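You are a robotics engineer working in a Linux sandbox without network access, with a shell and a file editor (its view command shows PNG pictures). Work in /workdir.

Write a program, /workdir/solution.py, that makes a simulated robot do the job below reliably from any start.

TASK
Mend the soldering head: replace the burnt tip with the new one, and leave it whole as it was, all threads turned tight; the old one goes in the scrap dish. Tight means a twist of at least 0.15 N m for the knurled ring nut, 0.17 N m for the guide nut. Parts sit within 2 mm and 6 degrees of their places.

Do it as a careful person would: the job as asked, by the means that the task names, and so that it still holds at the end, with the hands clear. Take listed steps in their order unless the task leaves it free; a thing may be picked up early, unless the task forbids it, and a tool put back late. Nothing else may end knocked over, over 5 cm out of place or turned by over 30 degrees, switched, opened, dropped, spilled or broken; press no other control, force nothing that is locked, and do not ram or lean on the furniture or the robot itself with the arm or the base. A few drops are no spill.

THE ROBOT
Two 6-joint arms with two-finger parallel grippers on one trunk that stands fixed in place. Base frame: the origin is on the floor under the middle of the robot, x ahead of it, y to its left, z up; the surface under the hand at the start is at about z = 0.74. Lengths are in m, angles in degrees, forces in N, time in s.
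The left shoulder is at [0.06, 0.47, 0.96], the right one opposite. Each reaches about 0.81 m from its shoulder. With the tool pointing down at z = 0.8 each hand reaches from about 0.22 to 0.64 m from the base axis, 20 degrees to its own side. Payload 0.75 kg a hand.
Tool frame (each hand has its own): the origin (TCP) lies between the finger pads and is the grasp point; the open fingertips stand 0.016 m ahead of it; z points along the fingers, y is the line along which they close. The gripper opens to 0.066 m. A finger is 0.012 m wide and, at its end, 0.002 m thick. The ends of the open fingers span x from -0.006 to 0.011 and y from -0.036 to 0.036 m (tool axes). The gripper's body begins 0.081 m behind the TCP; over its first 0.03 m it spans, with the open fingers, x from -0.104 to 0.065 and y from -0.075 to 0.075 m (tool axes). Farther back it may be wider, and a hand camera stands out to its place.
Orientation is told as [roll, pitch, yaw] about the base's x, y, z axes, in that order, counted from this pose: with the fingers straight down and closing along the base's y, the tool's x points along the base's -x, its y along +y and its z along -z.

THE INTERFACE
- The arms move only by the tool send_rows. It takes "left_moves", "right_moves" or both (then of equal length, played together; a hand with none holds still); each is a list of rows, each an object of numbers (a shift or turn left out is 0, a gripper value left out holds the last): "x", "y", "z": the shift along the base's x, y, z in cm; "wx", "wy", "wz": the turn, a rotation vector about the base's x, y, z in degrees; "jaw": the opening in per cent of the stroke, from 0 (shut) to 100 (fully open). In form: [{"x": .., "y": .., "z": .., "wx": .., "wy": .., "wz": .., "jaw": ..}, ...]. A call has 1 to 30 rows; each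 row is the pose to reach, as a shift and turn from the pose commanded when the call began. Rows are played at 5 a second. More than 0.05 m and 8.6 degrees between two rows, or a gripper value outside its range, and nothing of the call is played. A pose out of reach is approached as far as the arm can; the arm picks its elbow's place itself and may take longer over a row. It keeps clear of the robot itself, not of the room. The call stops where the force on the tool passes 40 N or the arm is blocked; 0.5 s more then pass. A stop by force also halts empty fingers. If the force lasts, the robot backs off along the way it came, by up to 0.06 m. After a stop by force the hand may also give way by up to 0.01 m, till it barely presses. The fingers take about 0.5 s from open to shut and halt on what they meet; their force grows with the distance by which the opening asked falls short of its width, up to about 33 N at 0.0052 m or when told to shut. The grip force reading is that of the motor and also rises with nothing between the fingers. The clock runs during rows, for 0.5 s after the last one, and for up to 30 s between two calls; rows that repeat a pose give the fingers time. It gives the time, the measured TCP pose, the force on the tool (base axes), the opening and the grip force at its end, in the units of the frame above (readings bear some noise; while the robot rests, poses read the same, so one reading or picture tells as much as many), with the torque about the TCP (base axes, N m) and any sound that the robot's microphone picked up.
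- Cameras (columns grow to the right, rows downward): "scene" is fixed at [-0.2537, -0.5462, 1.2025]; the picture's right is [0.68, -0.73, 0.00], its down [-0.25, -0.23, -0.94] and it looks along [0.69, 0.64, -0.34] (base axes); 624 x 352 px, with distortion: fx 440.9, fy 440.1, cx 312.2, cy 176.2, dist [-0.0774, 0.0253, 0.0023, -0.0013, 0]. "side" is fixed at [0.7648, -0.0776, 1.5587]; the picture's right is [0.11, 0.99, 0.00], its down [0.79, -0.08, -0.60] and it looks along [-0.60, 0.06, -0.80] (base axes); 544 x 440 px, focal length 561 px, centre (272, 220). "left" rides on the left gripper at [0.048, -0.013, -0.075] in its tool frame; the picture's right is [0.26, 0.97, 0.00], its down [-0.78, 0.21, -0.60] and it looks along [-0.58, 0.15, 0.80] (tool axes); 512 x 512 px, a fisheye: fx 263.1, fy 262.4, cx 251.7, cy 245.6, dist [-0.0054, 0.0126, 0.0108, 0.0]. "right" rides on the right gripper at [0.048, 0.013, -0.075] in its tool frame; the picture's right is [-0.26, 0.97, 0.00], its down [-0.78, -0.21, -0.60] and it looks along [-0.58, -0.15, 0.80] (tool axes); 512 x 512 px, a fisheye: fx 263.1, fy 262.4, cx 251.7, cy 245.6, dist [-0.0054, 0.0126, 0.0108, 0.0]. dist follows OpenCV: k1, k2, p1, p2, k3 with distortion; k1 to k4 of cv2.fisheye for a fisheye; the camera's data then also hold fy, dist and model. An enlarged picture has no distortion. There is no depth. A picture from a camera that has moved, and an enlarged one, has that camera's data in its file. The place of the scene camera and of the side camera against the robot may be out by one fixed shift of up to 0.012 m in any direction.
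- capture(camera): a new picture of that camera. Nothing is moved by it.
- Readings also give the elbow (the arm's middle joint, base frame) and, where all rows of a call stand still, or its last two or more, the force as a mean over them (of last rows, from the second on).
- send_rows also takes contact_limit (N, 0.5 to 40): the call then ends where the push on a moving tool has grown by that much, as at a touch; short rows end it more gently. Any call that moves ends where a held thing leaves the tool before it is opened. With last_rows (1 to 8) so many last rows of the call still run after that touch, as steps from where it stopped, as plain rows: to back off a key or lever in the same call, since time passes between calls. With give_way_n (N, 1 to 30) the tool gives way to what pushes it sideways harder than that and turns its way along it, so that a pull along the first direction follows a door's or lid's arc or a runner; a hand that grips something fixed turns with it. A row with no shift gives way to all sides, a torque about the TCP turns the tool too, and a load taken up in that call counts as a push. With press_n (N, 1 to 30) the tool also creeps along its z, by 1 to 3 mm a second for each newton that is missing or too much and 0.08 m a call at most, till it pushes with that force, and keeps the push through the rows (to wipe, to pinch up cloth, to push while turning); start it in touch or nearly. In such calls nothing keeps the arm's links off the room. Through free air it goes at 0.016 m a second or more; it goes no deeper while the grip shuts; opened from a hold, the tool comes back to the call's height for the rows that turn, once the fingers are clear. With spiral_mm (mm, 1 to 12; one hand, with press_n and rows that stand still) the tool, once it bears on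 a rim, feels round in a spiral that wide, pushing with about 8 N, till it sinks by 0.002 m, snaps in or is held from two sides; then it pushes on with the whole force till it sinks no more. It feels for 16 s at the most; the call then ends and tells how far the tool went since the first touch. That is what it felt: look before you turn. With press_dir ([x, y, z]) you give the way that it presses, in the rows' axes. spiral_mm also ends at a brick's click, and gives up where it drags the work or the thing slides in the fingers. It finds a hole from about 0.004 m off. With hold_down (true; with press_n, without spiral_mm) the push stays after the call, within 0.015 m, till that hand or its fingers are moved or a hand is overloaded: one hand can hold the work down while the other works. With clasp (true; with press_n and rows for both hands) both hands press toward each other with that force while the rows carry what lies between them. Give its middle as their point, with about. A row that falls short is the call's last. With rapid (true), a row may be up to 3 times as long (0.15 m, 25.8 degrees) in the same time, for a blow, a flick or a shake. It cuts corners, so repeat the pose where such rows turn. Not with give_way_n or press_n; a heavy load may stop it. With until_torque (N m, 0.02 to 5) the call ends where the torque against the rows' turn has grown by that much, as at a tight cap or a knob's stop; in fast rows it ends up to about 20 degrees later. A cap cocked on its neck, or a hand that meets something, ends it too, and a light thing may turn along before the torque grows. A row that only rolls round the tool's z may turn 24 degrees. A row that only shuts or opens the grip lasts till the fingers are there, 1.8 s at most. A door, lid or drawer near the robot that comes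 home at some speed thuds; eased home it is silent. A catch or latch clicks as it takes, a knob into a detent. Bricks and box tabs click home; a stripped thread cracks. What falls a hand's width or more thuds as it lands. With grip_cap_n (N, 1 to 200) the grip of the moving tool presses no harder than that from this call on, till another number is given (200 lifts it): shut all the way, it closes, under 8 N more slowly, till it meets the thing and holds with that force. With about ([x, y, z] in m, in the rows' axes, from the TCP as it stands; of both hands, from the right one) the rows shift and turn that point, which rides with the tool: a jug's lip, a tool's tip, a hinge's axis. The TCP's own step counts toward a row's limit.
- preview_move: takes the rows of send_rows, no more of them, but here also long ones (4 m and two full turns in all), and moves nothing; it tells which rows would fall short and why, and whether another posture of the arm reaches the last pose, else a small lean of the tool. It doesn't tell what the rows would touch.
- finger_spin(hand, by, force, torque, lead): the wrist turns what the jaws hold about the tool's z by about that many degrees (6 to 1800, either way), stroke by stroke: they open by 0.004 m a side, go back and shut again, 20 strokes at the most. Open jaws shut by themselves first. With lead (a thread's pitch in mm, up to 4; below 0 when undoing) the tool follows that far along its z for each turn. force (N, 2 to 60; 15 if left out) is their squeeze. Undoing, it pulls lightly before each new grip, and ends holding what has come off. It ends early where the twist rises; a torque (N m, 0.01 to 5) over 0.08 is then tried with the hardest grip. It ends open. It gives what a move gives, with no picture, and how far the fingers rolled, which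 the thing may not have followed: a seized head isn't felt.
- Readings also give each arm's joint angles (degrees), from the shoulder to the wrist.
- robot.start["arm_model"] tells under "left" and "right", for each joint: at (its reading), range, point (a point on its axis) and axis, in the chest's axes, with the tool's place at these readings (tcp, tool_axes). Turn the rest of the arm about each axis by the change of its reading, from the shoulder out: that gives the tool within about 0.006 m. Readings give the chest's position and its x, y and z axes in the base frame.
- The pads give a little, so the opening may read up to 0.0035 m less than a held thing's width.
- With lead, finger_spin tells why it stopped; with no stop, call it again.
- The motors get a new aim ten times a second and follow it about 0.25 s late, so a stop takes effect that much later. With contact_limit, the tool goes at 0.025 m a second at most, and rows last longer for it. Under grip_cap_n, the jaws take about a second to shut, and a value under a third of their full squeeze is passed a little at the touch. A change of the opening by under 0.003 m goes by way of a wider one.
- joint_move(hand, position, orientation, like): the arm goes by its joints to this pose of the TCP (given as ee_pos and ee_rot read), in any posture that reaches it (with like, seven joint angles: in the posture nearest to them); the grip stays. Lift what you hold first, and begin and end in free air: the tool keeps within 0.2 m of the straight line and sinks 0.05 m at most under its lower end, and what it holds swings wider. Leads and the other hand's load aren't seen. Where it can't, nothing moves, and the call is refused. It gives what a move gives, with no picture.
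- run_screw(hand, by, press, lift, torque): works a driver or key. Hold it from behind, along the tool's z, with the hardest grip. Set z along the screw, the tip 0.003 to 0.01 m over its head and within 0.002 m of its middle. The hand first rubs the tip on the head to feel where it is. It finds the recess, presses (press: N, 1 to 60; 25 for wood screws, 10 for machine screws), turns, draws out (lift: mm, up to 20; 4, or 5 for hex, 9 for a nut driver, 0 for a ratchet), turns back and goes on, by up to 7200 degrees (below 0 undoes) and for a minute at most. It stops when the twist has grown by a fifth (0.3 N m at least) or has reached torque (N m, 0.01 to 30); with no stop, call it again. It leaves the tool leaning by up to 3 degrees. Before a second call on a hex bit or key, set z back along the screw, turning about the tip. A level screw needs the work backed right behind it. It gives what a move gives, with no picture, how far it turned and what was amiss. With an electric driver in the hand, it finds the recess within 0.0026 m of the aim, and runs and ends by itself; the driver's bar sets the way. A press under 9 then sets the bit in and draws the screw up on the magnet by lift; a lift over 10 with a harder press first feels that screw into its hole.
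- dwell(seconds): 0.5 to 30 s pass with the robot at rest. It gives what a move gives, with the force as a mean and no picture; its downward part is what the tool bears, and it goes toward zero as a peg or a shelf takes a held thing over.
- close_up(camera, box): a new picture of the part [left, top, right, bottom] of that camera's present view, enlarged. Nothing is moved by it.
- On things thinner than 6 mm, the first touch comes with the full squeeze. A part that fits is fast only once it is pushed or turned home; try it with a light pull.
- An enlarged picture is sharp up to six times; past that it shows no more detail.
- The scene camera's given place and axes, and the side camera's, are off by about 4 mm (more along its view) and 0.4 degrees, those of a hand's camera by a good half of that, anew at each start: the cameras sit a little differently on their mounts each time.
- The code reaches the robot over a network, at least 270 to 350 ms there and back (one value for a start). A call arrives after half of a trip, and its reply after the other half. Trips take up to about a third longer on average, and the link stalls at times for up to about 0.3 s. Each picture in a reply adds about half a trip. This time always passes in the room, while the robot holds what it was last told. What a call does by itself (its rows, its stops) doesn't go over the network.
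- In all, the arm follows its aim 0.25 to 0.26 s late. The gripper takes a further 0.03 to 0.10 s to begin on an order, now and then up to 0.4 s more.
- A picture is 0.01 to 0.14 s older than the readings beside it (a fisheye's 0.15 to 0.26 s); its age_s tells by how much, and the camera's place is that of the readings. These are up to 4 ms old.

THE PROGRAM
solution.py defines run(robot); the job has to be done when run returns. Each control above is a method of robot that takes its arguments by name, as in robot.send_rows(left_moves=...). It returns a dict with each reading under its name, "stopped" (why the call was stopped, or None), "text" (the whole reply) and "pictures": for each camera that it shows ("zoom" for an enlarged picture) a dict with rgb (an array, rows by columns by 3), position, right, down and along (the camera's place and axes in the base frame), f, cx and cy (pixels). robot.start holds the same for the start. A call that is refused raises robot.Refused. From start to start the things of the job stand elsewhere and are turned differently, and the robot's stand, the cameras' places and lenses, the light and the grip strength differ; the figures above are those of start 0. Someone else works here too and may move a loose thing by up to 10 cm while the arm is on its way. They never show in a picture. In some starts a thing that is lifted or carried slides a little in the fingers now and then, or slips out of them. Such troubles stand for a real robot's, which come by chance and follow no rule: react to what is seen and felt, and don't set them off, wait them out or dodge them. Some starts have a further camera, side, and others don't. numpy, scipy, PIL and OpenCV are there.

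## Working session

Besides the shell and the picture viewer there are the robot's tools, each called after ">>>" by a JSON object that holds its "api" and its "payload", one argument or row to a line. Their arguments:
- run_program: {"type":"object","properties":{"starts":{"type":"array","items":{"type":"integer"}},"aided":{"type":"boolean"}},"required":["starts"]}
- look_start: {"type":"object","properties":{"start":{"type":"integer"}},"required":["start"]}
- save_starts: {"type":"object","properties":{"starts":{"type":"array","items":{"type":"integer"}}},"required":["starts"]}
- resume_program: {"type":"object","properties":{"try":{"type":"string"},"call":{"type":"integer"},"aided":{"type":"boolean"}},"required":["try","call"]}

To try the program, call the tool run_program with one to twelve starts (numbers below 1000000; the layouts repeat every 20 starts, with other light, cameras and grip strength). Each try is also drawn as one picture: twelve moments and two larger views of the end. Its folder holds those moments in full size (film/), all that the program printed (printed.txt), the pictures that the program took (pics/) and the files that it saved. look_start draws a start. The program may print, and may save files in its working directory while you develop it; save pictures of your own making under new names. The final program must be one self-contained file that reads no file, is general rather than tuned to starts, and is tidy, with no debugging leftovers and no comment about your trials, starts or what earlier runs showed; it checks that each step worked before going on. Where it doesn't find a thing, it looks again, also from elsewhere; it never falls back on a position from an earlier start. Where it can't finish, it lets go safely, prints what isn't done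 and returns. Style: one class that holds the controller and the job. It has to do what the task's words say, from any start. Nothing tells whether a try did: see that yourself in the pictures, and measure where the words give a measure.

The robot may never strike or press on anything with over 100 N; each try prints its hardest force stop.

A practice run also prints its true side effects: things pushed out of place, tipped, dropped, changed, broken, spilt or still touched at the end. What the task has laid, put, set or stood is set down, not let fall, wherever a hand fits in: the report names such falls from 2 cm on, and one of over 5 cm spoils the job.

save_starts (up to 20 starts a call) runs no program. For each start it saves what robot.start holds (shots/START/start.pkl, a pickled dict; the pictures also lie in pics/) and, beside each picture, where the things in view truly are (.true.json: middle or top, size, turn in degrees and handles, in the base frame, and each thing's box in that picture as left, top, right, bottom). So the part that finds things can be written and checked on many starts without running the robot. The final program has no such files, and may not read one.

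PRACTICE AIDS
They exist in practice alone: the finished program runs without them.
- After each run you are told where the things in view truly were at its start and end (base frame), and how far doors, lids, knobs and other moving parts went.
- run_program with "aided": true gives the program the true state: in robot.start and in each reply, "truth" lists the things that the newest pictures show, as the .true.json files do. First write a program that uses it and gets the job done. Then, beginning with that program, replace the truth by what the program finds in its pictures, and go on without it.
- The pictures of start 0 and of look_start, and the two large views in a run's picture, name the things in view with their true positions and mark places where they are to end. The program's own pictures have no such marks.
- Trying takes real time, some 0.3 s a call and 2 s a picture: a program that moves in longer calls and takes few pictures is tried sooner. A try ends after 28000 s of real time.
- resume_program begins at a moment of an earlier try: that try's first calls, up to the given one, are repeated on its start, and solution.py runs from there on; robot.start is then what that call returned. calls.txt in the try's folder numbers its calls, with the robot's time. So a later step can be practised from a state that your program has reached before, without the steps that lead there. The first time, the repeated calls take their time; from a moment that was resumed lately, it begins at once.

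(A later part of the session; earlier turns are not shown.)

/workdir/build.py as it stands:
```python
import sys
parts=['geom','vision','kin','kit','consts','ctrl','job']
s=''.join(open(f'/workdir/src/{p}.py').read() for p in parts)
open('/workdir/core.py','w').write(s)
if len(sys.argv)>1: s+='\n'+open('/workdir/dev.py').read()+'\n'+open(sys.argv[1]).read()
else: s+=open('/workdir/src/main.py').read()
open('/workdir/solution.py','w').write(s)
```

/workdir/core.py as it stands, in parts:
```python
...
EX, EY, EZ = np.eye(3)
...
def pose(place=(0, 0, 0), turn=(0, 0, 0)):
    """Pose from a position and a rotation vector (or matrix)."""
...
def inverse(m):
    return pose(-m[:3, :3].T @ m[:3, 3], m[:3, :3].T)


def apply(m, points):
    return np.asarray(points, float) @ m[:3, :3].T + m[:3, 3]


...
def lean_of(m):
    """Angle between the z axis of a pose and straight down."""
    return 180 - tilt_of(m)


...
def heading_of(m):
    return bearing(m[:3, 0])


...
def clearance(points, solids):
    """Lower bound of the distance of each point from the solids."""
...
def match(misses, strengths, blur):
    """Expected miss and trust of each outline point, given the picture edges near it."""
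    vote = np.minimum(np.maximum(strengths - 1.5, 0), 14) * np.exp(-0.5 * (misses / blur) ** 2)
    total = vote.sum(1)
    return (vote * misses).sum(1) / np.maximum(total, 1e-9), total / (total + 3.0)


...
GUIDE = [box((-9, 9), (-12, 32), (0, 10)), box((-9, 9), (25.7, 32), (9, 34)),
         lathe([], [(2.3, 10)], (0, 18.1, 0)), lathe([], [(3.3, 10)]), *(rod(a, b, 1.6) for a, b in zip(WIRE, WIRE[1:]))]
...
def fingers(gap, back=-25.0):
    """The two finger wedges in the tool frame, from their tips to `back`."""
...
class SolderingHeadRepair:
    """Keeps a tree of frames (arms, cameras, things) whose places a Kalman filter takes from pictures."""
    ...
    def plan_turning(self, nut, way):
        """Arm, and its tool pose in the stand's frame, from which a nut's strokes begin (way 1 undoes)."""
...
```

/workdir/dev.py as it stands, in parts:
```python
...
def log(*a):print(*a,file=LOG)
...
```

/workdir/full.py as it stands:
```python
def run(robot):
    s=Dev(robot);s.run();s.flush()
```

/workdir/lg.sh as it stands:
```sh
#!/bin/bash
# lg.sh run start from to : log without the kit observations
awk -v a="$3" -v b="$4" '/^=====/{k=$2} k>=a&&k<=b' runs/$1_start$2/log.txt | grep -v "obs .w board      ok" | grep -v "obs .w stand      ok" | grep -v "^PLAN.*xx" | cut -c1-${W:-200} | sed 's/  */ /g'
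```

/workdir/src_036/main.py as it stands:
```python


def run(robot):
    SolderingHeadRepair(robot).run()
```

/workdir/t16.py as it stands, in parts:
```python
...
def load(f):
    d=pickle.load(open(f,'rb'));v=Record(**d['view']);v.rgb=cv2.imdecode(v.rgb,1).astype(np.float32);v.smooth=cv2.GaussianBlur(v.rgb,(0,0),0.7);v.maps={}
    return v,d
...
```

```bash
cd /workdir; grep -c "obs .w stand      NO" runs/03[46]_*/log.txt; grep -h "obs .w stand      NO" runs/036_start1{00,02,03,05,07,09,12,13,16,18}/log.txt | cut -c1-120 | head -60; W=220 ./lg.sh 036 100 13 14
```

```text
runs/034_start80/log.txt:8
runs/034_start81/log.txt:22
runs/034_start82/log.txt:7
runs/034_start83/log.txt:26
runs/034_start84/log.txt:15
runs/034_start86/log.txt:13
runs/034_start88/log.txt:16
runs/034_start89/log.txt:9
runs/034_start91/log.txt:10
runs/034_start94/log.txt:1
runs/034_start96/log.txt:5
runs/034_start98/log.txt:7
runs/036_start100/log.txt:4
runs/036_start102/log.txt:4
runs/036_start103/log.txt:9
runs/036_start105/log.txt:2
runs/036_start107/log.txt:4
runs/036_start109/log.txt:5
runs/036_start111/log.txt:1
runs/036_start112/log.txt:8
runs/036_start113/log.txt:2
runs/036_start115/log.txt:10
runs/036_start116/log.txt:9
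runs/036_start118/log.txt:8
 158 obs lw stand      NO  ag 0.00 n 0 sur 0.0 [ 0. -0.  0.  0.  0.  0.] 0.0s
 185 obs rw stand      NO  ag 0.00 n 0 sur 0.0 [-0.  0.  0.  0.  0.  0.] 0.0s
 188 obs rw stand      NO  ag 0.00 n 0 sur 0.0 [-0.  0.  0.  0.  0.  0.] 0.0s
 195 obs rw stand      NO  ag 0.00 n 0 sur 0.0 [-0.  0.  0.  0.  0.  0.] 0.0s
 147 obs lw stand      NO  ag 0.00 n 0 sur 0.0 [-0.  0.  0.  0.  0.  0.] 0.0s
 174 obs lw stand      NO  ag 0.00 n 0 sur 0.0 [-0.  0.  0.  0.  0.  0.] 0.0s
 178 obs lw stand      NO  ag 0.00 n 0 sur 0.0 [-0.  0.  0.  0.  0.  0.] 0.0s
 186 obs lw stand      NO  ag 0.00 n 0 sur 0.0 [-0.  0. -0.  0.  0.  0.] 0.0s
  68 obs lw stand      NO  ag 0.00 n 0 sur 4.5 [-3.63  0.71 -2.68  0.41  0.35 -0.16] 0.0s
 226 obs lw stand      NO  ag 0.00 n 6 sur 2.5 [ 0.96  1.28 -1.23  0.06 -0.16 -0.03] 0.0s
 235 obs lw stand      NO  ag 0.41 n 23 sur 0.5 [ 0.17  0.07 -0.03  0.01 -0.02  0.01] 0.0s
 240 obs lw stand      NO  ag 0.00 n 0 sur 0.0 [ 0. -0.  0.  0.  0.  0.] 0.0s
 242 obs lw stand      NO  ag 0.00 n 0 sur 0.0 [ 0. -0.  0.  0.  0.  0.] 0.0s
 251 obs lw stand      NO  ag 0.00 n 0 sur 0.0 [ 0. -0.  0.  0.  0.  0.] 0.0s
 255 obs lw stand      NO  ag 0.00 n 0 sur 0.0 [ 0. -0.  0.  0.  0.  0.] 0.0s
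 261 obs lw stand      NO  ag 0.00 n 0 sur 0.0 [ 0. -0.  0.  0.  0.  0.] 0.0s
 294 obs lw stand      NO  ag 0.37 n 16 sur 0.6 [ 0.13  0.33 -0.33  0.02 -0.02 -0.02] 0.0s
 344 obs lw stand      NO  ag 0.42 n 68 sur 1.8 [-0.49 -1.05 -0.36 -0.03  0.   -0.03] 0.0s
 371 obs lw stand      NO  ag 0.49 n 346 sur 7.1 [-3.69 -3.04 -0.24 -0.12  0.1   1.94] 0.1s
 181 obs lw stand      NO  ag 0.00 n 0 sur 0.0 [-0.  0.  0.  0.  0.  0.] 0.0s
 185 obs lw stand      NO  ag 0.00 n 0 sur 0.0 [-0.  0.  0.  0.  0.  0.] 0.0s
 193 obs lw stand      NO  ag 0.00 n 0 sur 0.0 [-0.  0.  0.  0.  0.  0.] 0.0s
 200 obs lw stand      NO  ag 0.29 n 35 sur 1.0 [ 0.45 -0.41 -0.14 -0.05 -0.05 -0.03] 0.0s
 166 obs lw stand      NO  ag 0.41 n 40 sur 0.7 [-0.23 -0.04 -0.01  0.    0.03 -0.01] 0.0s
 169 obs lw stand      NO  ag 0.40 n 40 sur 0.4 [-0.09 -0.07  0.03 -0.    0.01 -0.  ] 0.0s
 194 obs rw stand      NO  ag 0.25 n 26 sur 0.1 [ 0.05  0.09  0.07  0.01  0.   -0.01] 0.0s
 201 obs rw stand      NO  ag 0.38 n 28 sur 0.4 [ 0.02  0.08  0.16  0.03  0.01 -0.02] 0.0s
 248 obs lw stand      NO  ag 0.26 n 31 sur 0.4 [ 0.21 -0.19  0.26 -0.03 -0.02  0.02] 0.0s
 152 obs lw stand      NO  ag 0.40 n 136 sur 1.6 [ 0.85  1.65 -0.64  0.19 -0.07  0.02] 0.1s
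 155 obs lw stand      NO  ag 0.16 n 17 sur 0.8 [ 0.84 -0.18  0.43 -0.06 -0.06  0.08] 0.0s
 162 obs lw stand      NO  ag 0.00 n 0 sur 0.0 [-0.  0.  0.  0.  0.  0.] 0.0s
 165 obs lw stand      NO  ag 0.00 n 0 sur 0.0 [-0.  0.  0.  0.  0.  0.] 0.0s
 184 obs lw stand      NO  ag 0.00 n 0 sur 0.0 [-0. -0.  0.  0.  0.  0.] 0.0s
 188 obs lw stand      NO  ag 0.42 n 82 sur 0.7 [-0.37  0.27 -0.61 -0.03  0.07  0.05] 0.0s
 237 obs lw stand      NO  ag 0.34 n 53 sur 0.9 [ 0.65  3.46 -1.89  0.46 -0.1  -0.66] 0.1s
 239 obs lw stand      NO  ag 0.00 n 0 sur 0.0 [-0. -0.  0.  0.  0.  0.] 0.0s
 193 obs rw stand      NO  ag 0.35 n 113 sur 2.4 [ 0.45 -1.6  -1.24 -0.17 -0.09 -0.01] 0.0s
 246 obs lw stand      NO  ag 0.10 n 22 sur 0.3 [-0.22  0.13 -0.21  0.02  0.02 -0.01] 0.0s
  73 obs lw stand      NO  ag 0.42 n 96 sur 1.8 [-0.33 -0.56  0.15 -0.05  0.04 -0.04] 0.0s
 154 obs lw stand      NO  ag 0.00 n 0 sur 0.0 [0. 0. 0. 0. 0. 0.] 0.0s
 162 obs lw stand      NO  ag 0.61 n 19 sur 0.5 [-0.18 -0.   -0.16  0.02  0.03 -0.01] 0.0s
 165 obs lw stand      NO  ag 0.60 n 19 sur 0.3 [-0.07 -0.01 -0.07  0.01  0.01 -0.  ] 0.0s
 171 obs lw stand      NO  ag 0.12 n 15 sur 0.2 [ 0.06  0.09 -0.08  0.01 -0.   -0.  ] 0.0s
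 191 obs lw stand      NO  ag 0.36 n 47 sur 1.8 [-0.19  0.6  -0.52  0.08  0.   -0.05] 0.0s
 194 obs lw stand      NO  ag 0.25 n 48 sur 0.7 [ 0.    0.18 -0.15  0.02 -0.02 -0.02] 0.0s
 201 obs lw stand      NO  ag 0.43 n 37 sur 0.2 [ 0.06  0.11 -0.07  0.01 -0.    0.01] 0.0s
 267 obs lw stand      NO  ag 0.40 n 46 sur 0.8 [-0.24  0.52 -0.5   0.05  0.02 -0.04] 0.0s
 167 obs lw stand      NO  ag 0.25 n 38 sur 0.5 [-0.09 -0.11  0.08 -0.01  0.02 -0.  ] 0.0s
 170 obs lw stand      NO  ag 0.24 n 38 sur 0.4 [-0.11 -0.03 -0.    0.    0.01 -0.01] 0.0s
 185 obs lw stand      NO  ag 0.00 n 0 sur 0.0 [-0.  0. -0.  0.  0.  0.] 0.0s
 188 obs lw stand      NO  ag 0.00 n 0 sur 0.0 [-0.  0. -0.  0.  0.  0.] 0.0s
 195 obs lw stand      NO  ag 0.00 n 0 sur 0.0 [-0.  0. -0.  0.  0.  0.] 0.0s
 200 obs lw stand      NO  ag 0.79 n 10 sur 0.8 [-0.12  1.03  0.42  0.15  0.    0.03] 0.0s
 202 obs lw stand      NO  ag 0.61 n 14 sur 1.4 [ 0.13 -0.73 -0.48 -0.11 -0.01 -0.02] 0.0s
 247 obs lw stand      NO  ag 0.39 n 52 sur 0.8 [-0.03 -0.42  0.42 -0.03 -0.02  0.02] 0.0s
===== 13 look the head over
 441 glide r tcp [ -3.1 -71.2 940.89] z [ 0.08 -0.02] hd 122.6 gap 31.6 F [3.4 7. 1.7] M [-0.13 0.06 0.03] q [ 57. 36. 60. -1. 84. -62.] g 0.1
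 miss [-0.02 -0.52 0.39]
 443 obs rz new tip ok ag 0.81 n 23 sur 1.8 [-0.43 -0.16 -0.38 0.15 -0.32 0.06] 0.1s [ -0.6 -2.24 861.88] z [-0.15 -0.07] yaw -2.4 TRUE[443] [ -1. -3. 862.] yaw -77.0 tilt 0
 444 obs rz sleeve ok ag 0.71 n 70 sur 1.1 [-0.29 -0.12 -0.21 0.06 -0.05 0.02] 0.1s [ -0.63 -2.21 851.89] z [-0.17 0.02] yaw -2.3 TRUE[444] [ -1. -3. 852.] yaw -93.0 tilt 0
 445 obs rz ring nut ok ag 0.73 n 157 sur 0.9 [ 0.06 -0.44 0.42 -0.06 0.18 -0. ] 0.1s [ -0.46 -2.31 833. ] z [0. 0.] yaw -2.3 TRUE[445] [ -1. -3. 833.] yaw 98.0 tilt 0
 446 obs rz wire guide ok ag 0.71 n 339 sur 1.5 [ 0.09 -0.5 0.1 -0.08 0.1 0.09] 0.0s [ -3.3 -72.44 864.91] z [0.05 0.03] yaw -2.3 TRUE[446] [ -2. -46. 878.] yaw -92.0 tilt 0
 447 obs rz guide nut ok ag 0.68 n 407 sur 2.2 [ 0.49 -0.49 1.03 -0.25 0.29 0.06] 0.1s [ -3.09 -72.37 865.01] z [0. 0.] yaw -2.3 TRUE[447] [ -3. -73. 865.] yaw 9.0 tilt 0
===== 14 take the hand away
===== 14 take the hand away
```

```bash
cd /workdir; cat t27.py; python t27.py 2>&1 | tail -70
```

```text
import glob,re,numpy as np
np.set_printoptions(linewidth=200,suppress=True,precision=0)
for stepn,name,stroke in((1,'guide nut',70),(4,'ring nut',180)):
  print(name)
  for d in sorted(glob.glob('runs/03[1-6]_start*'),key=lambda d:int(d.split('start')[1])%20):
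    step=None;R=[];plan=''
    for l in open(d+'/log.txt'):
        if l.startswith('====='):step=int(l.split()[1])
        if step!=stepn:continue
        if l.startswith('PLAN turn'):plan=' '.join(l.split()[4:])
        m=re.search(r'obs .z '+name+r'.*TRUE\[\d+\] \[(.*)\] yaw (\S+) tilt (\S+)',l)
        if m:R.append((*map(float,m[1].split()),float(m[2]),float(m[3])))
    if len(R)<3:continue
    R=np.array(R);dy=np.diff(R[:,3])%360
    inc=np.where(dy<200,dy+360,dy) if stroke==70 else dy+360
    inc[-1]=dy[-1] if stroke==70 else dy[-1]+360*(dy[-1]<90)
    print('L%2d'%(int(d.split('start')[1])%20),d[5:].ljust(13),plan.ljust(22),inc,inc.sum(),'z',R[-1,2],'tilt',R[-1,4],'drag',np.linalg.norm(np.diff(R[:,:2],axis=0),axis=1))
L14 034_start94   left lean 0.0 hd 55    [452. 408. 409. 414. 415. 203.] 2301.0 z 871.0 tilt 0.0 drag [1. 1. 0. 2. 1. 1.]
L14 032_start54   left lean 0.0 hd 55    [451. 406. 424. 410. 415. 209.] 2315.0 z 871.0 tilt 0.0 drag [0. 1. 1. 1. 0. 2.]
L15 031_start35   left lean 0.0 hd 55    [450. 412. 411. 411. 415. 205.] 2304.0 z 871.0 tilt 0.0 drag [1. 1. 0. 1. 1. 0.]
L15 036_start115  left lean 0.0 hd 55    [456. 414. 417. 413. 416. 207.] 2323.0 z 871.0 tilt 0.0 drag [1. 0. 0. 1. 1. 1.]
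L16 036_start116  left lean 0.0 hd 55    [464. 428. 413. 419. 421. 212.] 2357.0 z 871.0 tilt 0.0 drag [1. 0. 0. 3. 0. 0.]
L16 034_start96   left lean 0.0 hd 55    [455. 407. 412. 409. 419. 211.] 2313.0 z 871.0 tilt 0.0 drag [1. 0. 0. 0. 1. 0.]
L17 033_start77   left lean 0.0 hd 55    [462. 420. 410. 433. 424. 208.] 2357.0 z 871.0 tilt 0.0 drag [1. 1. 1. 1. 0. 0.]
L18 033_start78   left lean 0.0 hd 55    [458. 414. 413. 405. 425. 216.] 2331.0 z 871.0 tilt 0.0 drag [1. 0. 1. 1. 1. 1.]
L18 036_start118  left lean 0.0 hd 55    [451. 412. 416. 408. 422. 201.] 2310.0 z 871.0 tilt 0.0 drag [0. 1. 0. 0. 1. 1.]
L18 031_start38   left lean 0.0 hd 55    [459. 425. 406. 414. 412. 212.] 2328.0 z 871.0 tilt 0.0 drag [1. 1. 1. 1. 1. 1.]
L18 034_start98   left lean 0.0 hd 55    [445. 413. 418. 408. 410. 204.] 2298.0 z 871.0 tilt 0.0 drag [1. 0. 1. 1. 1. 1.]
ring nut
L 0 033_start60   left lean 0.0 hd 30    [579. 537. 537. 534. 178.] 2365.0 z 837.0 tilt 0.0 drag [1. 0. 0. 0. 0.]
L 0 036_start100  left lean 0.0 hd 30    [574. 536. 537. 529. 178.] 2354.0 z 837.0 tilt 0.0 drag [0. 1. 1. 0. 0.]
L 0 031_start0    left lean 0.0 hd 30    [583. 541. 541. 541. 180.] 2386.0 z 837.0 tilt 0.0 drag [1. 0. 1. 0. 0.]
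L 0 034_start80   left lean 0.0 hd 30    [579. 539. 536. 537. 179.] 2370.0 z 837.0 tilt 0.0 drag [1. 0. 0. 1. 0.]
L 1 032_start21   left lean 0.0 hd 30    [577. 539. 537. 535. 178.] 2366.0 z 837.0 tilt 0.0 drag [0. 1. 1. 1. 0.]
L 1 033_start61   left lean 0.0 hd 30    [580. 540. 544. 539. 185.] 2388.0 z 837.0 tilt 0.0 drag [1. 0. 0. 1. 0.]
L 1 034_start81   left lean 0.0 hd 30    [574. 535. 535. 534. 175.] 2353.0 z 837.0 tilt 0.0 drag [1. 1. 0. 0. 0.]
L 1 031_start21   left lean 0.0 hd 30    [580. 541. 542. 539. 178.] 2380.0 z 837.0 tilt 0.0 drag [1. 1. 0. 1. 0.]
L 2 033_start62   left lean 0.0 hd 30    [573. 536. 531. 530. 180.] 2350.0 z 837.0 tilt 0.0 drag [0. 0. 1. 1. 1.]
L 2 031_start22   left lean 0.0 hd 30    [580. 540. 539. 533. 179.] 2371.0 z 837.0 tilt 0.0 drag [0. 1. 0. 1. 0.]
L 2 036_start102  left lean 0.0 hd 30    [575. 535. 533. 530. 179.] 2352.0 z 837.0 tilt 0.0 drag [0. 1. 0. 0. 0.]
L 2 034_start82   left lean 0.0 hd 30    [579. 536. 532. 534. 178.] 2359.0 z 837.0 tilt 0.0 drag [0. 0. 1. 0. 0.]
L 3 031_start23   left lean 0.0 hd 60    [578. 541. 541. 538. 180.] 2378.0 z 837.0 tilt 0.0 drag [0. 0. 0. 1. 0.]
L 3 036_start103  left lean 0.0 hd 60    [577. 541. 540. 538. 180.] 2376.0 z 837.0 tilt 0.0 drag [0. 0. 0. 1. 0.]
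L 3 033_start63   left lean 0.0 hd 60    [578. 539. 540. 539. 179.] 2375.0 z 837.0 tilt 0.0 drag [0. 0. 0. 0. 0.]
L 3 032_start23   left lean 0.0 hd 60    [579. 542. 536. 540. 178.] 2375.0 z 837.0 tilt 0.0 drag [0. 0. 0. 1. 1.]
L 3 034_start83   left lean 0.0 hd 60    [579. 541. 540. 538. 180.] 2378.0 z 837.0 tilt 0.0 drag [0. 1. 0. 0. 0.]
L 4 033_start64   left lean 0.0 hd 30    [579. 537. 533. 532. 178.] 2359.0 z 837.0 tilt 0.0 drag [0. 1. 1. 1. 1.]
L 4 034_start84   left lean 0.0 hd 30    [578. 538. 535. 536. 179.] 2366.0 z 837.0 tilt 0.0 drag [0. 0. 0. 0. 0.]
L 5 032_start45   left lean 0.0 hd 30    [580. 537. 535. 538. 178.] 2368.0 z 837.0 tilt 0.0 drag [0. 0. 0. 1. 1.]
L 5 036_start105  left lean 0.0 hd 30    [578. 534. 536. 526. 178.] 2352.0 z 837.0 tilt 0.0 drag [0. 1. 1. 1. 0.]
L 5 031_start25   left lean 0.0 hd 30    [578. 538. 537. 538. 178.] 2369.0 z 837.0 tilt 0.0 drag [0. 0. 0. 1. 0.]
L 5 032_start25   left lean 0.0 hd 30    [574. 535. 536. 535. 179.] 2359.0 z 837.0 tilt 0.0 drag [0. 1. 1. 0. 0.]
L 6 034_start86   left lean 0.0 hd 60    [577. 542. 538. 540. 180.] 2377.0 z 837.0 tilt 0.0 drag [0. 0. 0. 1. 1.]
L 6 031_start6    left lean 0.0 hd 60    [581. 538. 539. 541. 179.] 2378.0 z 837.0 tilt 0.0 drag [0. 0. 0. 0. 0.]
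L 6 032_start46   left lean 0.0 hd 60    [578. 541. 539. 540. 178.] 2376.0 z 837.0 tilt 0.0 drag [0. 0. 0. 1. 0.]
L 6 033_start66   left lean 0.0 hd 60    [580. 538. 538. 542. 180.] 2378.0 z 837.0 tilt 0.0 drag [0. 0. 0. 0. 0.]
L 7 036_start107  left lean 0.0 hd 60    [579. 539. 537. 538. 177.] 2370.0 z 837.0 tilt 0.0 drag [0. 0. 0. 0. 1.]
L 7 032_start47   left lean 0.0 hd 60    [580. 537. 542. 540. 180.] 2379.0 z 837.0 tilt 0.0 drag [0. 1. 0. 1. 1.]
L 7 033_start67   left lean 0.0 hd 60    [578. 540. 541. 536. 179.] 2374.0 z 837.0 tilt 0.0 drag [1. 0. 0. 0. 1.]
L 7 032_start27   left lean 0.0 hd 60    [580. 540. 536. 544. 179.] 2379.0 z 837.0 tilt 0.0 drag [0. 0. 0. 0. 0.]
L 8 032_start28   left lean 0.0 hd 30    [574. 535. 533. 529. 178.] 2349.0 z 837.0 tilt 0.0 drag [0. 0. 0. 1. 1.]
L 8 034_start88   left lean 0.0 hd 30    [576. 535. 533. 533. 176.] 2353.0 z 837.0 tilt 0.0 drag [0. 0. 0. 1. 0.]
L 8 033_start68   left lean 0.0 hd 30    [575. 536. 534. 534. 177.] 2356.0 z 837.0 tilt 0.0 drag [0. 0. 1. 1. 0.]
L 8 031_start28   left lean 0.0 hd 30    [575. 537. 536. 532. 177.] 2357.0 z 837.0 tilt 0.0 drag [0. 0. 0. 0. 0.]
L 9 036_start109  left lean 0.0 hd 30    [578. 535. 535. 533. 178.] 2359.0 z 837.0 tilt 0.0 drag [0. 1. 0. 1. 1.]
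L 9 032_start49   left lean 0.0 hd 30    [577. 539. 535. 536. 177.] 2364.0 z 837.0 tilt 0.0 drag [1. 1. 0. 0. 0.]
L 9 034_start89   left lean 0.0 hd 30    [578. 539. 535. 537. 182.] 2371.0 z 837.0 tilt 0.0 drag [1. 0. 0. 0. 0.]
L10 031_start30   left lean 0.0 hd 30    [577. 536. 534. 535. 174.] 2356.0 z 837.0 tilt 0.0 drag [0. 1. 0. 1. 0.]
L11 031_start31   left lean 0.0 hd 60    [579. 539. 539. 541. 178.] 2376.0 z 837.0 tilt 0.0 drag [0. 0. 0. 0. 1.]
L11 034_start91   left lean 0.0 hd 60    [578. 538. 538. 539. 179.] 2372.0 z 837.0 tilt 0.0 drag [0. 0. 0. 0. 1.]
L11 033_start71   left lean 0.0 hd 60    [579. 539. 541. 541. 179.] 2379.0 z 837.0 tilt 0.0 drag [1. 0. 0. 0. 0.]
L12 032_start52   left lean 0.0 hd 30    [577. 536. 538. 533. 180.] 2364.0 z 837.0 tilt 0.0 drag [0. 0. 0. 0. 1.]
L12 033_start72   left lean 0.0 hd 30    [580. 538. 538. 536. 179.] 2371.0 z 837.0 tilt 0.0 drag [0. 0. 0. 0. 0.]
L12 036_start112  left lean 0.0 hd 30    [576. 538. 538. 535. 180.] 2367.0 z 837.0 tilt 0.0 drag [0. 0. 1. 1. 1.]
L13 036_start113  left lean 0.0 hd 30    [577. 539. 536. 536. 179.] 2367.0 z 837.0 tilt 0.0 drag [1. 0. 0. 1. 1.]
L13 032_start53   left lean 0.0 hd 30    [576. 537. 538. 532. 178.] 2361.0 z 837.0 tilt 0.0 drag [0. 1. 1. 1. 1.]
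L14 034_start94   left lean 0.0 hd 60    [578. 539. 537. 543. 179.] 2376.0 z 837.0 tilt 0.0 drag [0. 0. 0. 1. 1.]
L14 032_start54   left lean 0.0 hd 60    [579. 540. 538. 539. 178.] 2374.0 z 837.0 tilt 0.0 drag [0. 0. 0. 0. 0.]
L15 031_start35   left lean 0.0 hd 60    [579. 538. 541. 540. 180.] 2378.0 z 837.0 tilt 0.0 drag [0. 0. 0. 1. 1.]
L15 036_start115  left lean 0.0 hd 60    [577. 539. 542. 542. 180.] 2380.0 z 837.0 tilt 0.0 drag [0. 0. 0. 0. 0.]
L16 036_start116  left lean 0.0 hd 30    [578. 537. 537. 537. 179.] 2368.0 z 837.0 tilt 0.0 drag [1. 0. 1. 1. 0.]
L16 034_start96   left lean 0.0 hd 30    [577. 536. 536. 535. 179.] 2363.0 z 837.0 tilt 0.0 drag [1. 0. 0. 1. 1.]
L17 033_start77   left lean 0.0 hd 30    [575. 536. 535. 532. 177.] 2355.0 z 837.0 tilt 0.0 drag [0. 0. 0. 1. 0.]
L18 033_start78   left lean 0.0 hd 30    [577. 536. 535. 536. 176.] 2360.0 z 837.0 tilt 0.0 drag [0. 0. 0. 1. 0.]
L18 036_start118  left lean 0.0 hd 30    [573. 537. 532. 535. 178.] 2355.0 z 837.0 tilt 0.0 drag [0. 1. 0. 1. 1.]
L18 031_start38   left lean 0.0 hd 30    [575. 536. 535. 527. 179.] 2352.0 z 837.0 tilt 0.0 drag [0. 0. 0. 1. 0.]
L18 034_start98   left lean 0.0 hd 30    [573. 535. 536. 530. 178.] 2352.0 z 837.0 tilt 0.0 drag [1. 0. 0. 0. 0.]
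```

```bash
cd /workdir; python t27.py 2>&1 | grep -E "^L11|^L 0|^L 1 " | head -16; for r in 031_start31 033_start71 034_start91; do echo $r; W=200 ./lg.sh ${r%%_*} ${r##*start} 12 12 | grep -E "obs .z|PLAN|TROUBLE" | cut -c1-190; done
```

```text
L 0 033_start60   right lean 0.0 hd -125 [455. 408. 418. 409. 416. 212.] 2318.0 z 871.0 tilt 0.0 drag [0. 1. 1. 1. 1. 0.]
L 0 036_start100  right lean 0.0 hd -125 [450. 408. 409. 405. 410. 207.] 2289.0 z 871.0 tilt 0.0 drag [0. 1. 0. 0. 0. 1.]
L 0 031_start0    right lean 0.0 hd -125 [449. 411. 411. 411. 407. 205.] 2294.0 z 871.0 tilt 0.0 drag [0. 1. 0. 0. 1. 1.]
L 0 034_start80   right lean 0.0 hd -125 [447. 413. 410. 405. 411. 212.] 2298.0 z 871.0 tilt 0.0 drag [0. 0. 0. 0. 1. 1.]
L 1 032_start21   right lean 0.0 hd -125 [450. 411. 393. 410. 412. 201.] 2277.0 z 871.0 tilt 0.0 drag [0. 1. 1. 1. 0. 0.]
L 1 033_start61   right lean 0.0 hd -125 [452. 410. 412. 410. 410. 209.] 2303.0 z 871.0 tilt 0.0 drag [0. 0. 0. 1. 0. 0.]
L 1 034_start81   right lean 0.0 hd -125 [448. 410. 410. 412. 412. 208.] 2300.0 z 871.0 tilt 0.0 drag [1. 0. 0. 0. 1. 1.]
L 1 031_start21   right lean 0.0 hd -125 [450. 409. 414. 412. 409. 207.] 2301.0 z 871.0 tilt 0.0 drag [0. 0. 0. 0. 0. 0.]
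L11 031_start31   left lean 6.0 hd 55    [464. 430. 434. 432. 430. 208.] 2398.0 z 871.0 tilt 0.0 drag [2. 1. 0. 1. 0. 0.]
L11 036_start111  left lean 5.0 hd 55    [465. 431. 432. 354. 415. 192.] 2289.0 z 873.0 tilt 31.0 drag [1. 0. 2. 6. 0. 4.]
L11 034_start91   left lean 6.0 hd 55    [464. 431. 433. 425. 431. 202.] 2386.0 z 871.0 tilt 0.0 drag [0. 0. 2. 2. 0. 0.]
L11 033_start71   left lean 6.0 hd 55    [464. 433. 429. 431. 434. 192.] 2383.0 z 871.0 tilt 0.0 drag [1. 1. 1. 1. 1. 1.]
L 0 033_start60   left lean 0.0 hd 30    [579. 537. 537. 534. 178.] 2365.0 z 837.0 tilt 0.0 drag [1. 0. 0. 0. 0.]
L 0 036_start100  left lean 0.0 hd 30    [574. 536. 537. 529. 178.] 2354.0 z 837.0 tilt 0.0 drag [0. 1. 1. 0. 0.]
L 0 031_start0    left lean 0.0 hd 30    [583. 541. 541. 541. 180.] 2386.0 z 837.0 tilt 0.0 drag [1. 0. 1. 0. 0.]
L 0 034_start80   left lean 0.0 hd 30    [579. 539. 536. 537. 179.] 2370.0 z 837.0 tilt 0.0 drag [1. 0. 0. 1. 0.]
031_start31
PLAN turn guide nut left lean 5.0 hd 125
 392 obs lz guide nut ok ag 0.65 n 449 sur 1.3 [-0.19 0.01 0.78 -0.16 0.15 0.01] 0.1s [ -3.92 -70.72 871.18] z [ 0.1 -0. ] yaw -45.9 TRUE[392] [ -4. -71. 871.] yaw 166.0 tilt 0
 405 obs lz guide nut ok ag 0.63 n 451 sur 1.1 [-0.07 -0.1 0.46 -0.15 0.29 -0.02] 0.1s [ -4.6 -71.04 870.32] z [ 0.23 -0.03] yaw -46.3 TRUE[405] [ -4. -72. 870.] yaw 25.0 tilt 0
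 411 obs lz guide nut ok ag 0.59 n 453 sur 1.5 [-0.33 0.11 0.1 0.07 0.39 -0.01] 0.1s [ -4.61 -70.98 869.09] z [ 0.3 -0.13] yaw -46.2 TRUE[411] [ -4. -72. 868.] yaw -41.0 tilt 0
 416 obs lz guide nut ok ag 0.63 n 449 sur 0.7 [-0.03 0.08 -0.16 -0.16 -0.08 0. ] 0.1s [ -4.51 -71.12 867.82] z [ 0.32 -0.08] yaw -46.2 TRUE[416] [ -4. -72. 867.] yaw -89.0 tilt 0
 420 obs lz guide nut ok ag 0.62 n 450 sur 0.3 [-0.03 -0. 0.14 0.06 0.05 -0.01] 0.1s [ -4.65 -71.44 866.74] z [ 0.33 -0.1 ] yaw -46.3 TRUE[420] [ -4. -72. 866.] yaw -160.0 tilt 0
 425 obs lz guide nut ok ag 0.64 n 452 sur 0.3 [0.01 0.02 0.11 0.02 0.02 0.01] 0.1s [ -4.56 -71.3 866.56] z [ 0.34 -0.1 ] yaw -46.3 TRUE[425] [ -4. -72. 866.] yaw 128.0 tilt 0
 447 obs lz guide nut ok ag 0.64 n 451 sur 0.4 [-0.03 -0.03 -0.04 -0.1 -0.02 -0.01] 0.1s [ -4.54 -71.38 865.55] z [ 0.35 -0.08] yaw -46.3 TRUE[447] [ -4. -72. 865.] yaw 163.0 tilt 0
033_start71
034_start91
```

```bash
cd /workdir; cat > t29.py <<'E'
import pickle,numpy as np,sys
from core import *
np.set_printoptions(linewidth=200,suppress=True,precision=1)
class R:start=pickle.load(open('shots/0/start.pkl','rb'))
s=SolderingHeadRepair(R)
def dense(gap):
    e=np.concatenate([f.edges for f in fingers(gap,-80)]);return np.linspace(e[:,0],e[:,1],97).reshape(-1,3)
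for at in((400,90,0),(450,90,0),(400,40,0)):
  s.board.place=pose(at);nut=s.guide_nut
  for way in(1,):
    arm,st=s.plan_turning(nut,way);mid=st@pose(turn=-way*35*EZ)
    print(at,arm.name,'lean',lean_of(st),st[:2,2]*57.3,'hd',heading_of(mid))
    for gap in(32,23.2):
      out=[]
      for a in range(-55,56,5):
        p=apply(inverse(s.guide.home)@mid@pose(turn=a*EZ),dense(gap));out.append(clearance(p,GUIDE).min())
      print(' gap',gap,np.array(out))
print(np.arange(-55,56,5))
E
python build.py full.py; python t29.py
```

```text
(400, 90, 0) left lean 0.0 [0. 0.] hd 90.0
 gap 32 [-1.6 -1.   0.7  2.5  4.1  5.   5.   5.   5.   5.3  6.1  6.9  6.1  5.3  5.   5.   5.   5.   4.1  2.5  0.7 -1.  -1.6]
 gap 23.2 [1.  1.  1.5 2.  2.8 4.5 5.  5.  5.  5.  5.  5.  5.  5.  5.  5.  5.  4.5 2.8 2.  1.5 1.  1. ]
(450, 90, 0) left lean 3.999999999999943 [ 2.6 -3. ] hd 89.93082280571127
 gap 32 [-2.2 -1.6  0.4  2.2  3.9  4.7  4.8  4.9  5.   5.6  6.3  6.5  5.7  4.9  3.9  3.7  3.7  3.7  3.7  2.5  0.8 -0.9 -2.6]
 gap 23.2 [-0.1  0.3  0.9  1.2  2.3  4.   4.3  4.2  4.2  4.1  4.   4.   4.   3.9  3.9  3.9  3.9  4.   3.   1.3  0.4  0.3 -0.1]
(400, 40, 0) right lean 0.0 [0. 0.] hd -90.0
 gap 32 [-0.3  1.3  2.6  4.2  5.   5.   5.   5.   5.   5.3  6.1  6.9  6.1  5.3  5.   5.   5.   5.   5.   4.2  2.6  1.3 -0.3]
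 gap 23.2 [2.  2.1 2.9 3.2 4.5 5.  5.  5.  5.  5.  5.  5.  5.  5.  5.  5.  5.  5.  4.5 3.2 2.9 2.1 2. ]
[-55 -50 -45 -40 -35 -30 -25 -20 -15 -10  -5   0   5  10  15  20  25  30  35  40  45  50  55]
```

```bash
cd /workdir; cat > t30.py <<'E'
import glob,re,collections,numpy as np
D=collections.defaultdict(list)
for f in sorted(glob.glob('runs/03[1-6]_*/log.txt')):
    step=0
    for l in open(f):
        if l.startswith('====='):step=int(l.split()[1])
        if l.startswith('FIND'):step=-1
        m=re.match(r'\s*(\d+) obs .z (.{10}) (ok |NO ) ag (\S+) n (\d+) sur (\S+)',l)
        if m and step in(1,4,9,12):D[step,m[2]].append((float(m[4]),int(m[5]),float(m[6]),m[3],f[5:17],m[1]))
for k,v in D.items():
    a=np.array([x[0] for x in v]);n=np.array([x[1] for x in v]);s=np.array([x[2] for x in v])
    print(k,len(v),'ag pct',np.percentile(a,[0,2,10,50,90]).round(2),'n',np.percentile(n,[0,2,10,50,90]),'sur',np.percentile(s,[50,90,99,100]))
    for x in [x for x in sorted(v) if x[3]=='NO '][:12]:print('    ',x)
E
python t30.py
```

```text
(1, 'guide nut ') 420 ag pct [0.06 0.56 0.6  0.64 0.69] n [439.   446.38 452.9  457.   461.  ] sur [1.7   2.91  4.181 4.9  ]
     (0.06, 461, 3.8, 'NO ', '036_start111', '48')
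(4, 'ring nut  ') 348 ag pct [0.48 0.51 0.56 0.64 0.7 ] n [402.   419.88 431.   441.   446.  ] sur [1.    1.8   2.353 4.5  ]
(9, 'ring nut  ') 223 ag pct [0.05 0.5  0.55 0.61 0.66] n [420. 425. 432. 441. 446.] sur [0.7   1.2   1.978 3.6  ]
     (0.05, 432, 3.6, 'NO ', '034_start81/', '288')
     (0.1, 420, 2.1, 'NO ', '034_start84/', '392')
(12, 'guide nut ') 278 ag pct [0.53 0.54 0.56 0.61 0.65] n [432. 447. 450. 456. 459.] sur [0.9   2.    3.692 6.5  ]
```

```bash
cd /workdir; W=200 ./lg.sh 034 81 8 9 | grep -A14 -B22 "^ 288" | cut -c1-200; echo; W=200 ./lg.sh 034 84 8 9 | grep -A8 -B12 "^ 392"
```

```text
 270 obs lz sleeve ok ag 0.53 n 257 sur 1.7 [-0.29 -0.3 1.16 0.37 0.69 0.07] 0.1s [ -73.13 -225.6 779.13] z [-40.74 40.17] yaw 132.4 TRUE[270] [ -73. -226. 779.] yaw -151.0 tilt 94
 272 settle 2.0 calls 2 [ 0.07 -1.24 -6.11 -0.5 -0.74 -0.46] -> [-0.12 -0.6 1.71 0.01 0.01 -0.03]
 273 glide l tcp [ -84.39 -216.36 765.74] z [ 31.81 -32.57] hd -45.8 gap 11.5 F [-0.1 -1.2 -0.2] M [ 0.07 -0.03 0.11] q [ 74. 62. 59. -64. 24. 84.] g 10.9
 miss [ 0.03 1.14 -1.15]
 274 gap l tcp [ -84.24 -216.32 765.66] z [ 31.88 -32.67] hd -45.8 gap 25.5 F [ 0.4 -2.9 -0.8] M [-0.12 0.13 -0.09] q [ 74. 62. 59. -65. 24. 85.] g 0.2
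 275 glide l tcp [ -84.27 -214.13 794.59] z [ 32.02 -32.26] hd -45.9 gap 25.5 F [ 1.5 -5.1 -2.1] M [ 0.08 -0.06 0.13] q [ 74. 58. 61. -60. 25. 79.] g 0.1
 miss [ 0.03 -2.26 6.12]
LAID 275 sleeve
!!!!! TROUBLE 275 Trouble('laid down') ['<lambda>:1578', 'fit:1775', 'lay:1774']
FIND 275 sleeve
 276 glide l tcp [ -84.34 -212.81 938.05] z [ 31.94 -31.96] hd -45.8 gap 25.5 F [-0.2 0.7 -0.6] M [-0.07 -0.06 -0.07] q [ 74. 45. 58. -37. 36. 53.] g 0.0
 miss [ 0.1 -1.37 3.34]
 278 sweep r tcp [ -71.2 -227.03 941.39] z [0.25 0.2 ] hd 45.8 gap 16.4 F [5.1 4.5 0.3] M [-0.08 0.12 0. ] q [47. 11. 99. -2. 72. 2.] g 0.1
 279 gap r tcp [ -71.3 -226.93 941.39] z [0.25 0.2 ] hd 45.8 gap 65.8 F [1.3 1.3 0.4] M [-0.07 0.05 -0.03] q [47. 11. 99. -2. 72. 2.] g 0.0
 281 obs rz sleeve ok ag 0.60 n 30 sur 1.4 [-0.99 0.47 0.68 -0.32 -0.39 0.22] 0.1s [ -2.29 0.46 852.63] z [-0.38 0.32] yaw 0.8 TRUE[281] [ -74. -230. 758.] yaw -169.0 tilt 101
FOUND 281 sleeve stand [ -2.29 0.46 852.63] z [-0.38 0.32] yaw 0.8 tilt 0 TRUE[281] [ -74. -230. 758.] yaw -169.0 tilt 101
MARK 9 282 t 588.6 wall 05:20:48
===== 9 tighten the ring nut
PLAN turn ring nut left lean 0.0 hd -150
 284 sweep l tcp [ -2.58 0.09 944.83] z [ 0.14 -0.04] hd 30.6 gap 25.5 F [-3.6 5.6 -2.5] M [-0.06 -0.14 0. ] q [51. 41. 49. 4. 89. 81.] g 0.1
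 286 glide l tcp [ -1.85 1.36 864. ] z [-0.36 0.3 ] hd 30.2 gap 33.6 F [-1.6 2.2 -0.9] M [-0.12 -0.05 -0.02] q [50. 44. 59. 4. 77. 81.] g 0.2
 miss [ 1.28 -1.45 2. ]
 288 obs lz ring nut NO ag 0.05 n 432 sur 3.6 [-1.01 -0.2 -1.6 -0.01 0.02 0.04] 0.1s [ -0.72 0.11 837.5 ] z [0. 0.] yaw 0.4 TRUE[288] [ -63. -242. 760.] yaw 44.0 tilt 90
!!!!! TROUBLE 288 Trouble('the ring nut is not where it was') ['<lambda>:1579', 'screw_tight:1545', 'reach_round:1273']
FIND 288 ring nut
 289 glide l tcp [ -2.07 1.62 942.25] z [0. 0.06] hd 30.2 gap 33.6 F [-3.4 4.9 -1.7] M [-0.11 -0.02 0.02] q [50. 41. 50. 4. 89. 81.] g 0.1
 miss [-0.15 0.2 -0.88]
 290 sweep l tcp [ -0.81 0.11 941.23] z [-0.17 0.17] hd -51.9 gap 33.6 F [ 4. -4.1 1.3] M [0.11 0.12 0.03] q [50. 42. 48. 4. 89. -1.] g 0.0
 291 gap l tcp [ -0.52 -0.09 940.03] z [-0.1 0.09] hd -51.8 gap 65.8 F [ 4.7 -6.4 1.1] M [-0.03 0.06 -0.01] q [50. 42. 49. 4. 89. -1.] g 0.0
 293 obs lz ring nut NO ag 0.17 n 301 sur 2.3 [-0.61 0.63 -1.58 -1.14 -5.11 -0.01] 0.1s [ -0.73 -0.13 837.5 ] z [0. 0.] yaw 0.3 TRUE[293] [ -63. -242. 760.] yaw 44.0 tilt 90
 294 obs lz ring nut NO ag 0.13 n 422 sur 3.9 [-2.45 -0.33 0.71 -3.17 -5.56 0.01] 0.1s [ -0.73 -0.13 862.5 ] z [0. 0.] yaw 0.3 TRUE[294] [ -63. -242. 760.] yaw 44.0 tilt 90
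search 2.7s 0.81/46[ -3. 9. 775.] t91 0.66/40[ -1. 9. 775.] t91 0.29/61[ 7. 41. 775.] t89 0.16/46[ -0. 40. 775.] t90
search 2.4s 0.18/29[ 13. -152. 761.] t90 0.15/21[ 28. -141. 761.] t90 0.05/18[ 19. -124. 761.] t90 0.04/21[ 20. -121. 761.] t90
search 2.6s 0.48/36[-59. -27. 761.] t90 0.43/36[-59. -29. 761.] t91 0.40/38[-60. 2. 761.] t90 0.39/38[-59. -31. 761.] t90
search 1.7s 0.15/58[ 56. -22. 760.] t91 0.15/58[ 55. -23. 760.] t91 0.11/55[ 58. -25. 761.] t90 0.09/53[ 58. -26. 761.] t90
search 2.6s 0.67/36[ 9. 142. 764.] t91 0.52/39[-53. 140. 764.] t90 0.53/26[-57. 133. 767.] t180 0.45/39[-54. 139. 764.] t91
 300 obs lz ring nut NO ag 0.45 n 102 sur 1.4 [-1.74 -0.07 0.38 -1.51 2.85 -0.06] 0.1s [ 0.58 141.99 763.95] z [-57.29 0.56] yaw -0.3 TRUE[300] [ -63. -242. 760.] yaw 44.0 tilt 90

 381 glide r tcp [-188.88 -113.21 936.3 ] z [-29.44 -1.58] hd 0.4 gap 26.0 F [ 0.9 1.7 -1.8] M [-0.01 0.04 -0.01] q [62. 36. 66. 24. 95. 53.] g 0.0
 miss [0.65 0.45 3.42]
 382 sweep r tcp [-207.62 -113.58 939.41] z [-0.11 -0.23] hd 73.7 gap 26.0 F [ 0.6 -0.1 -1.5] M [ 0.12 -0.1 0.03] q [74. 24. 80. -2. 76. -6.] g 0.1
 383 gap r tcp [-206.72 -113.79 939.69] z [ 0.09 -0.27] hd 73.7 gap 66.0 F [ 1.4 2. -0.1] M [-0.1 0.09 0. ] q [74. 24. 80. -2. 76. -6.] g 0.0
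 385 obs rz sleeve ok ag 0.67 n 28 sur 2.8 [ 1.07 -0.91 -0.73 -4.68 -4.36 -0. ] 0.1s [ -2.58 -2.45 851.54] z [-4.32 4.62] yaw 0.4 TRUE[385] [ -61. -218. 759.] yaw -104.0 tilt 97
FOUND 385 sleeve stand [ -2.58 -2.45 851.54] z [-4.32 4.62] yaw 0.4 tilt 6 TRUE[385] [ -61. -218. 759.] yaw -104.0 tilt 97
MARK 9 386 t 813.5 wall 05:29:23
===== 9 tighten the ring nut
PLAN turn ring nut left lean 0.0 hd -150
 388 sweep l tcp [ -2.53 -1.88 941.77] z [0.02 0.05] hd 30.3 gap 26.2 F [ 1.3 -1. -0.5] M [ 0.07 0.03 -0.01] q [48. 32. 67. 3. 80. 80.] g 0.0
 390 glide l tcp [ -3.13 -1.79 866.82] z [ 0.03 -0.2 ] hd 30.1 gap 34.3 F [ 2.3 -2.1 0.1] M [ 0.1 0.07 -0.03] q [48. 35. 75. 3. 68. 80.] g 0.0
 miss [-0.09 0.18 -0.82]
 392 obs lz ring nut NO ag 0.10 n 420 sur 2.1 [-0.56 0.57 -0.2 -0.07 -0.37 0.01] 0.1s [ -3.2 -1.61 837.5 ] z [0. 0.] yaw 0.2 TRUE[392] [ -44. -222. 760.] yaw 77.0 tilt 90
!!!!! TROUBLE 392 Trouble('the ring nut is not where it was') ['<lambda>:1579', 'screw_tight:1545', 'reach_round:1273']
FIND 392 ring nut
 393 glide l tcp [ -3.13 -2.29 941.33] z [ 0.15 -0.22] hd 29.9 gap 34.3 F [ 5.3 -5.3 1.5] M [0.1 0.08 0.01] q [48. 31. 67. 3. 79. 80.] g 0.0
 miss [ 0.2 -0.02 -0.45]
 394 sweep l tcp [ -2.13 -2. 941.47] z [ 0.17 -0.04] hd -49.2 gap 34.3 F [ 4.1 -5.4 0.8] M [ 0.09 0.1 -0.01] q [48. 32. 67. 3. 80. 0.] g 0.1
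 395 gap l tcp [ -2.22 -1.81 940.57] z [ 0.17 -0.04] hd -49.2 gap 66.0 F [ 5.9 -6.2 0.9] M [0.13 0.08 0.02] q [48. 32. 67. 3. 80. 0.] g 0.1
 397 obs lz ring nut NO ag 0.17 n 302 sur 2.7 [-1.06 -0.15 -2.53 -3.69 -3.16 0.02] 0.1s [ -3.2 -1.71 837.5 ] z [0. 0.] yaw 0.2 TRUE[397] [ -44. -222. 760.] yaw 77.0 tilt 90
 398 obs lz ring nut NO ag 0.13 n 427 sur 3.9 [ 1.63 -0.46 -1.31 -9.63 1.81 -0.01] 0.1s [ -3.2 -1.71 862.5 ] z [0. 0.] yaw 0.2 TRUE[398] [ -44. -222. 760.] yaw 77.0 tilt 90
```

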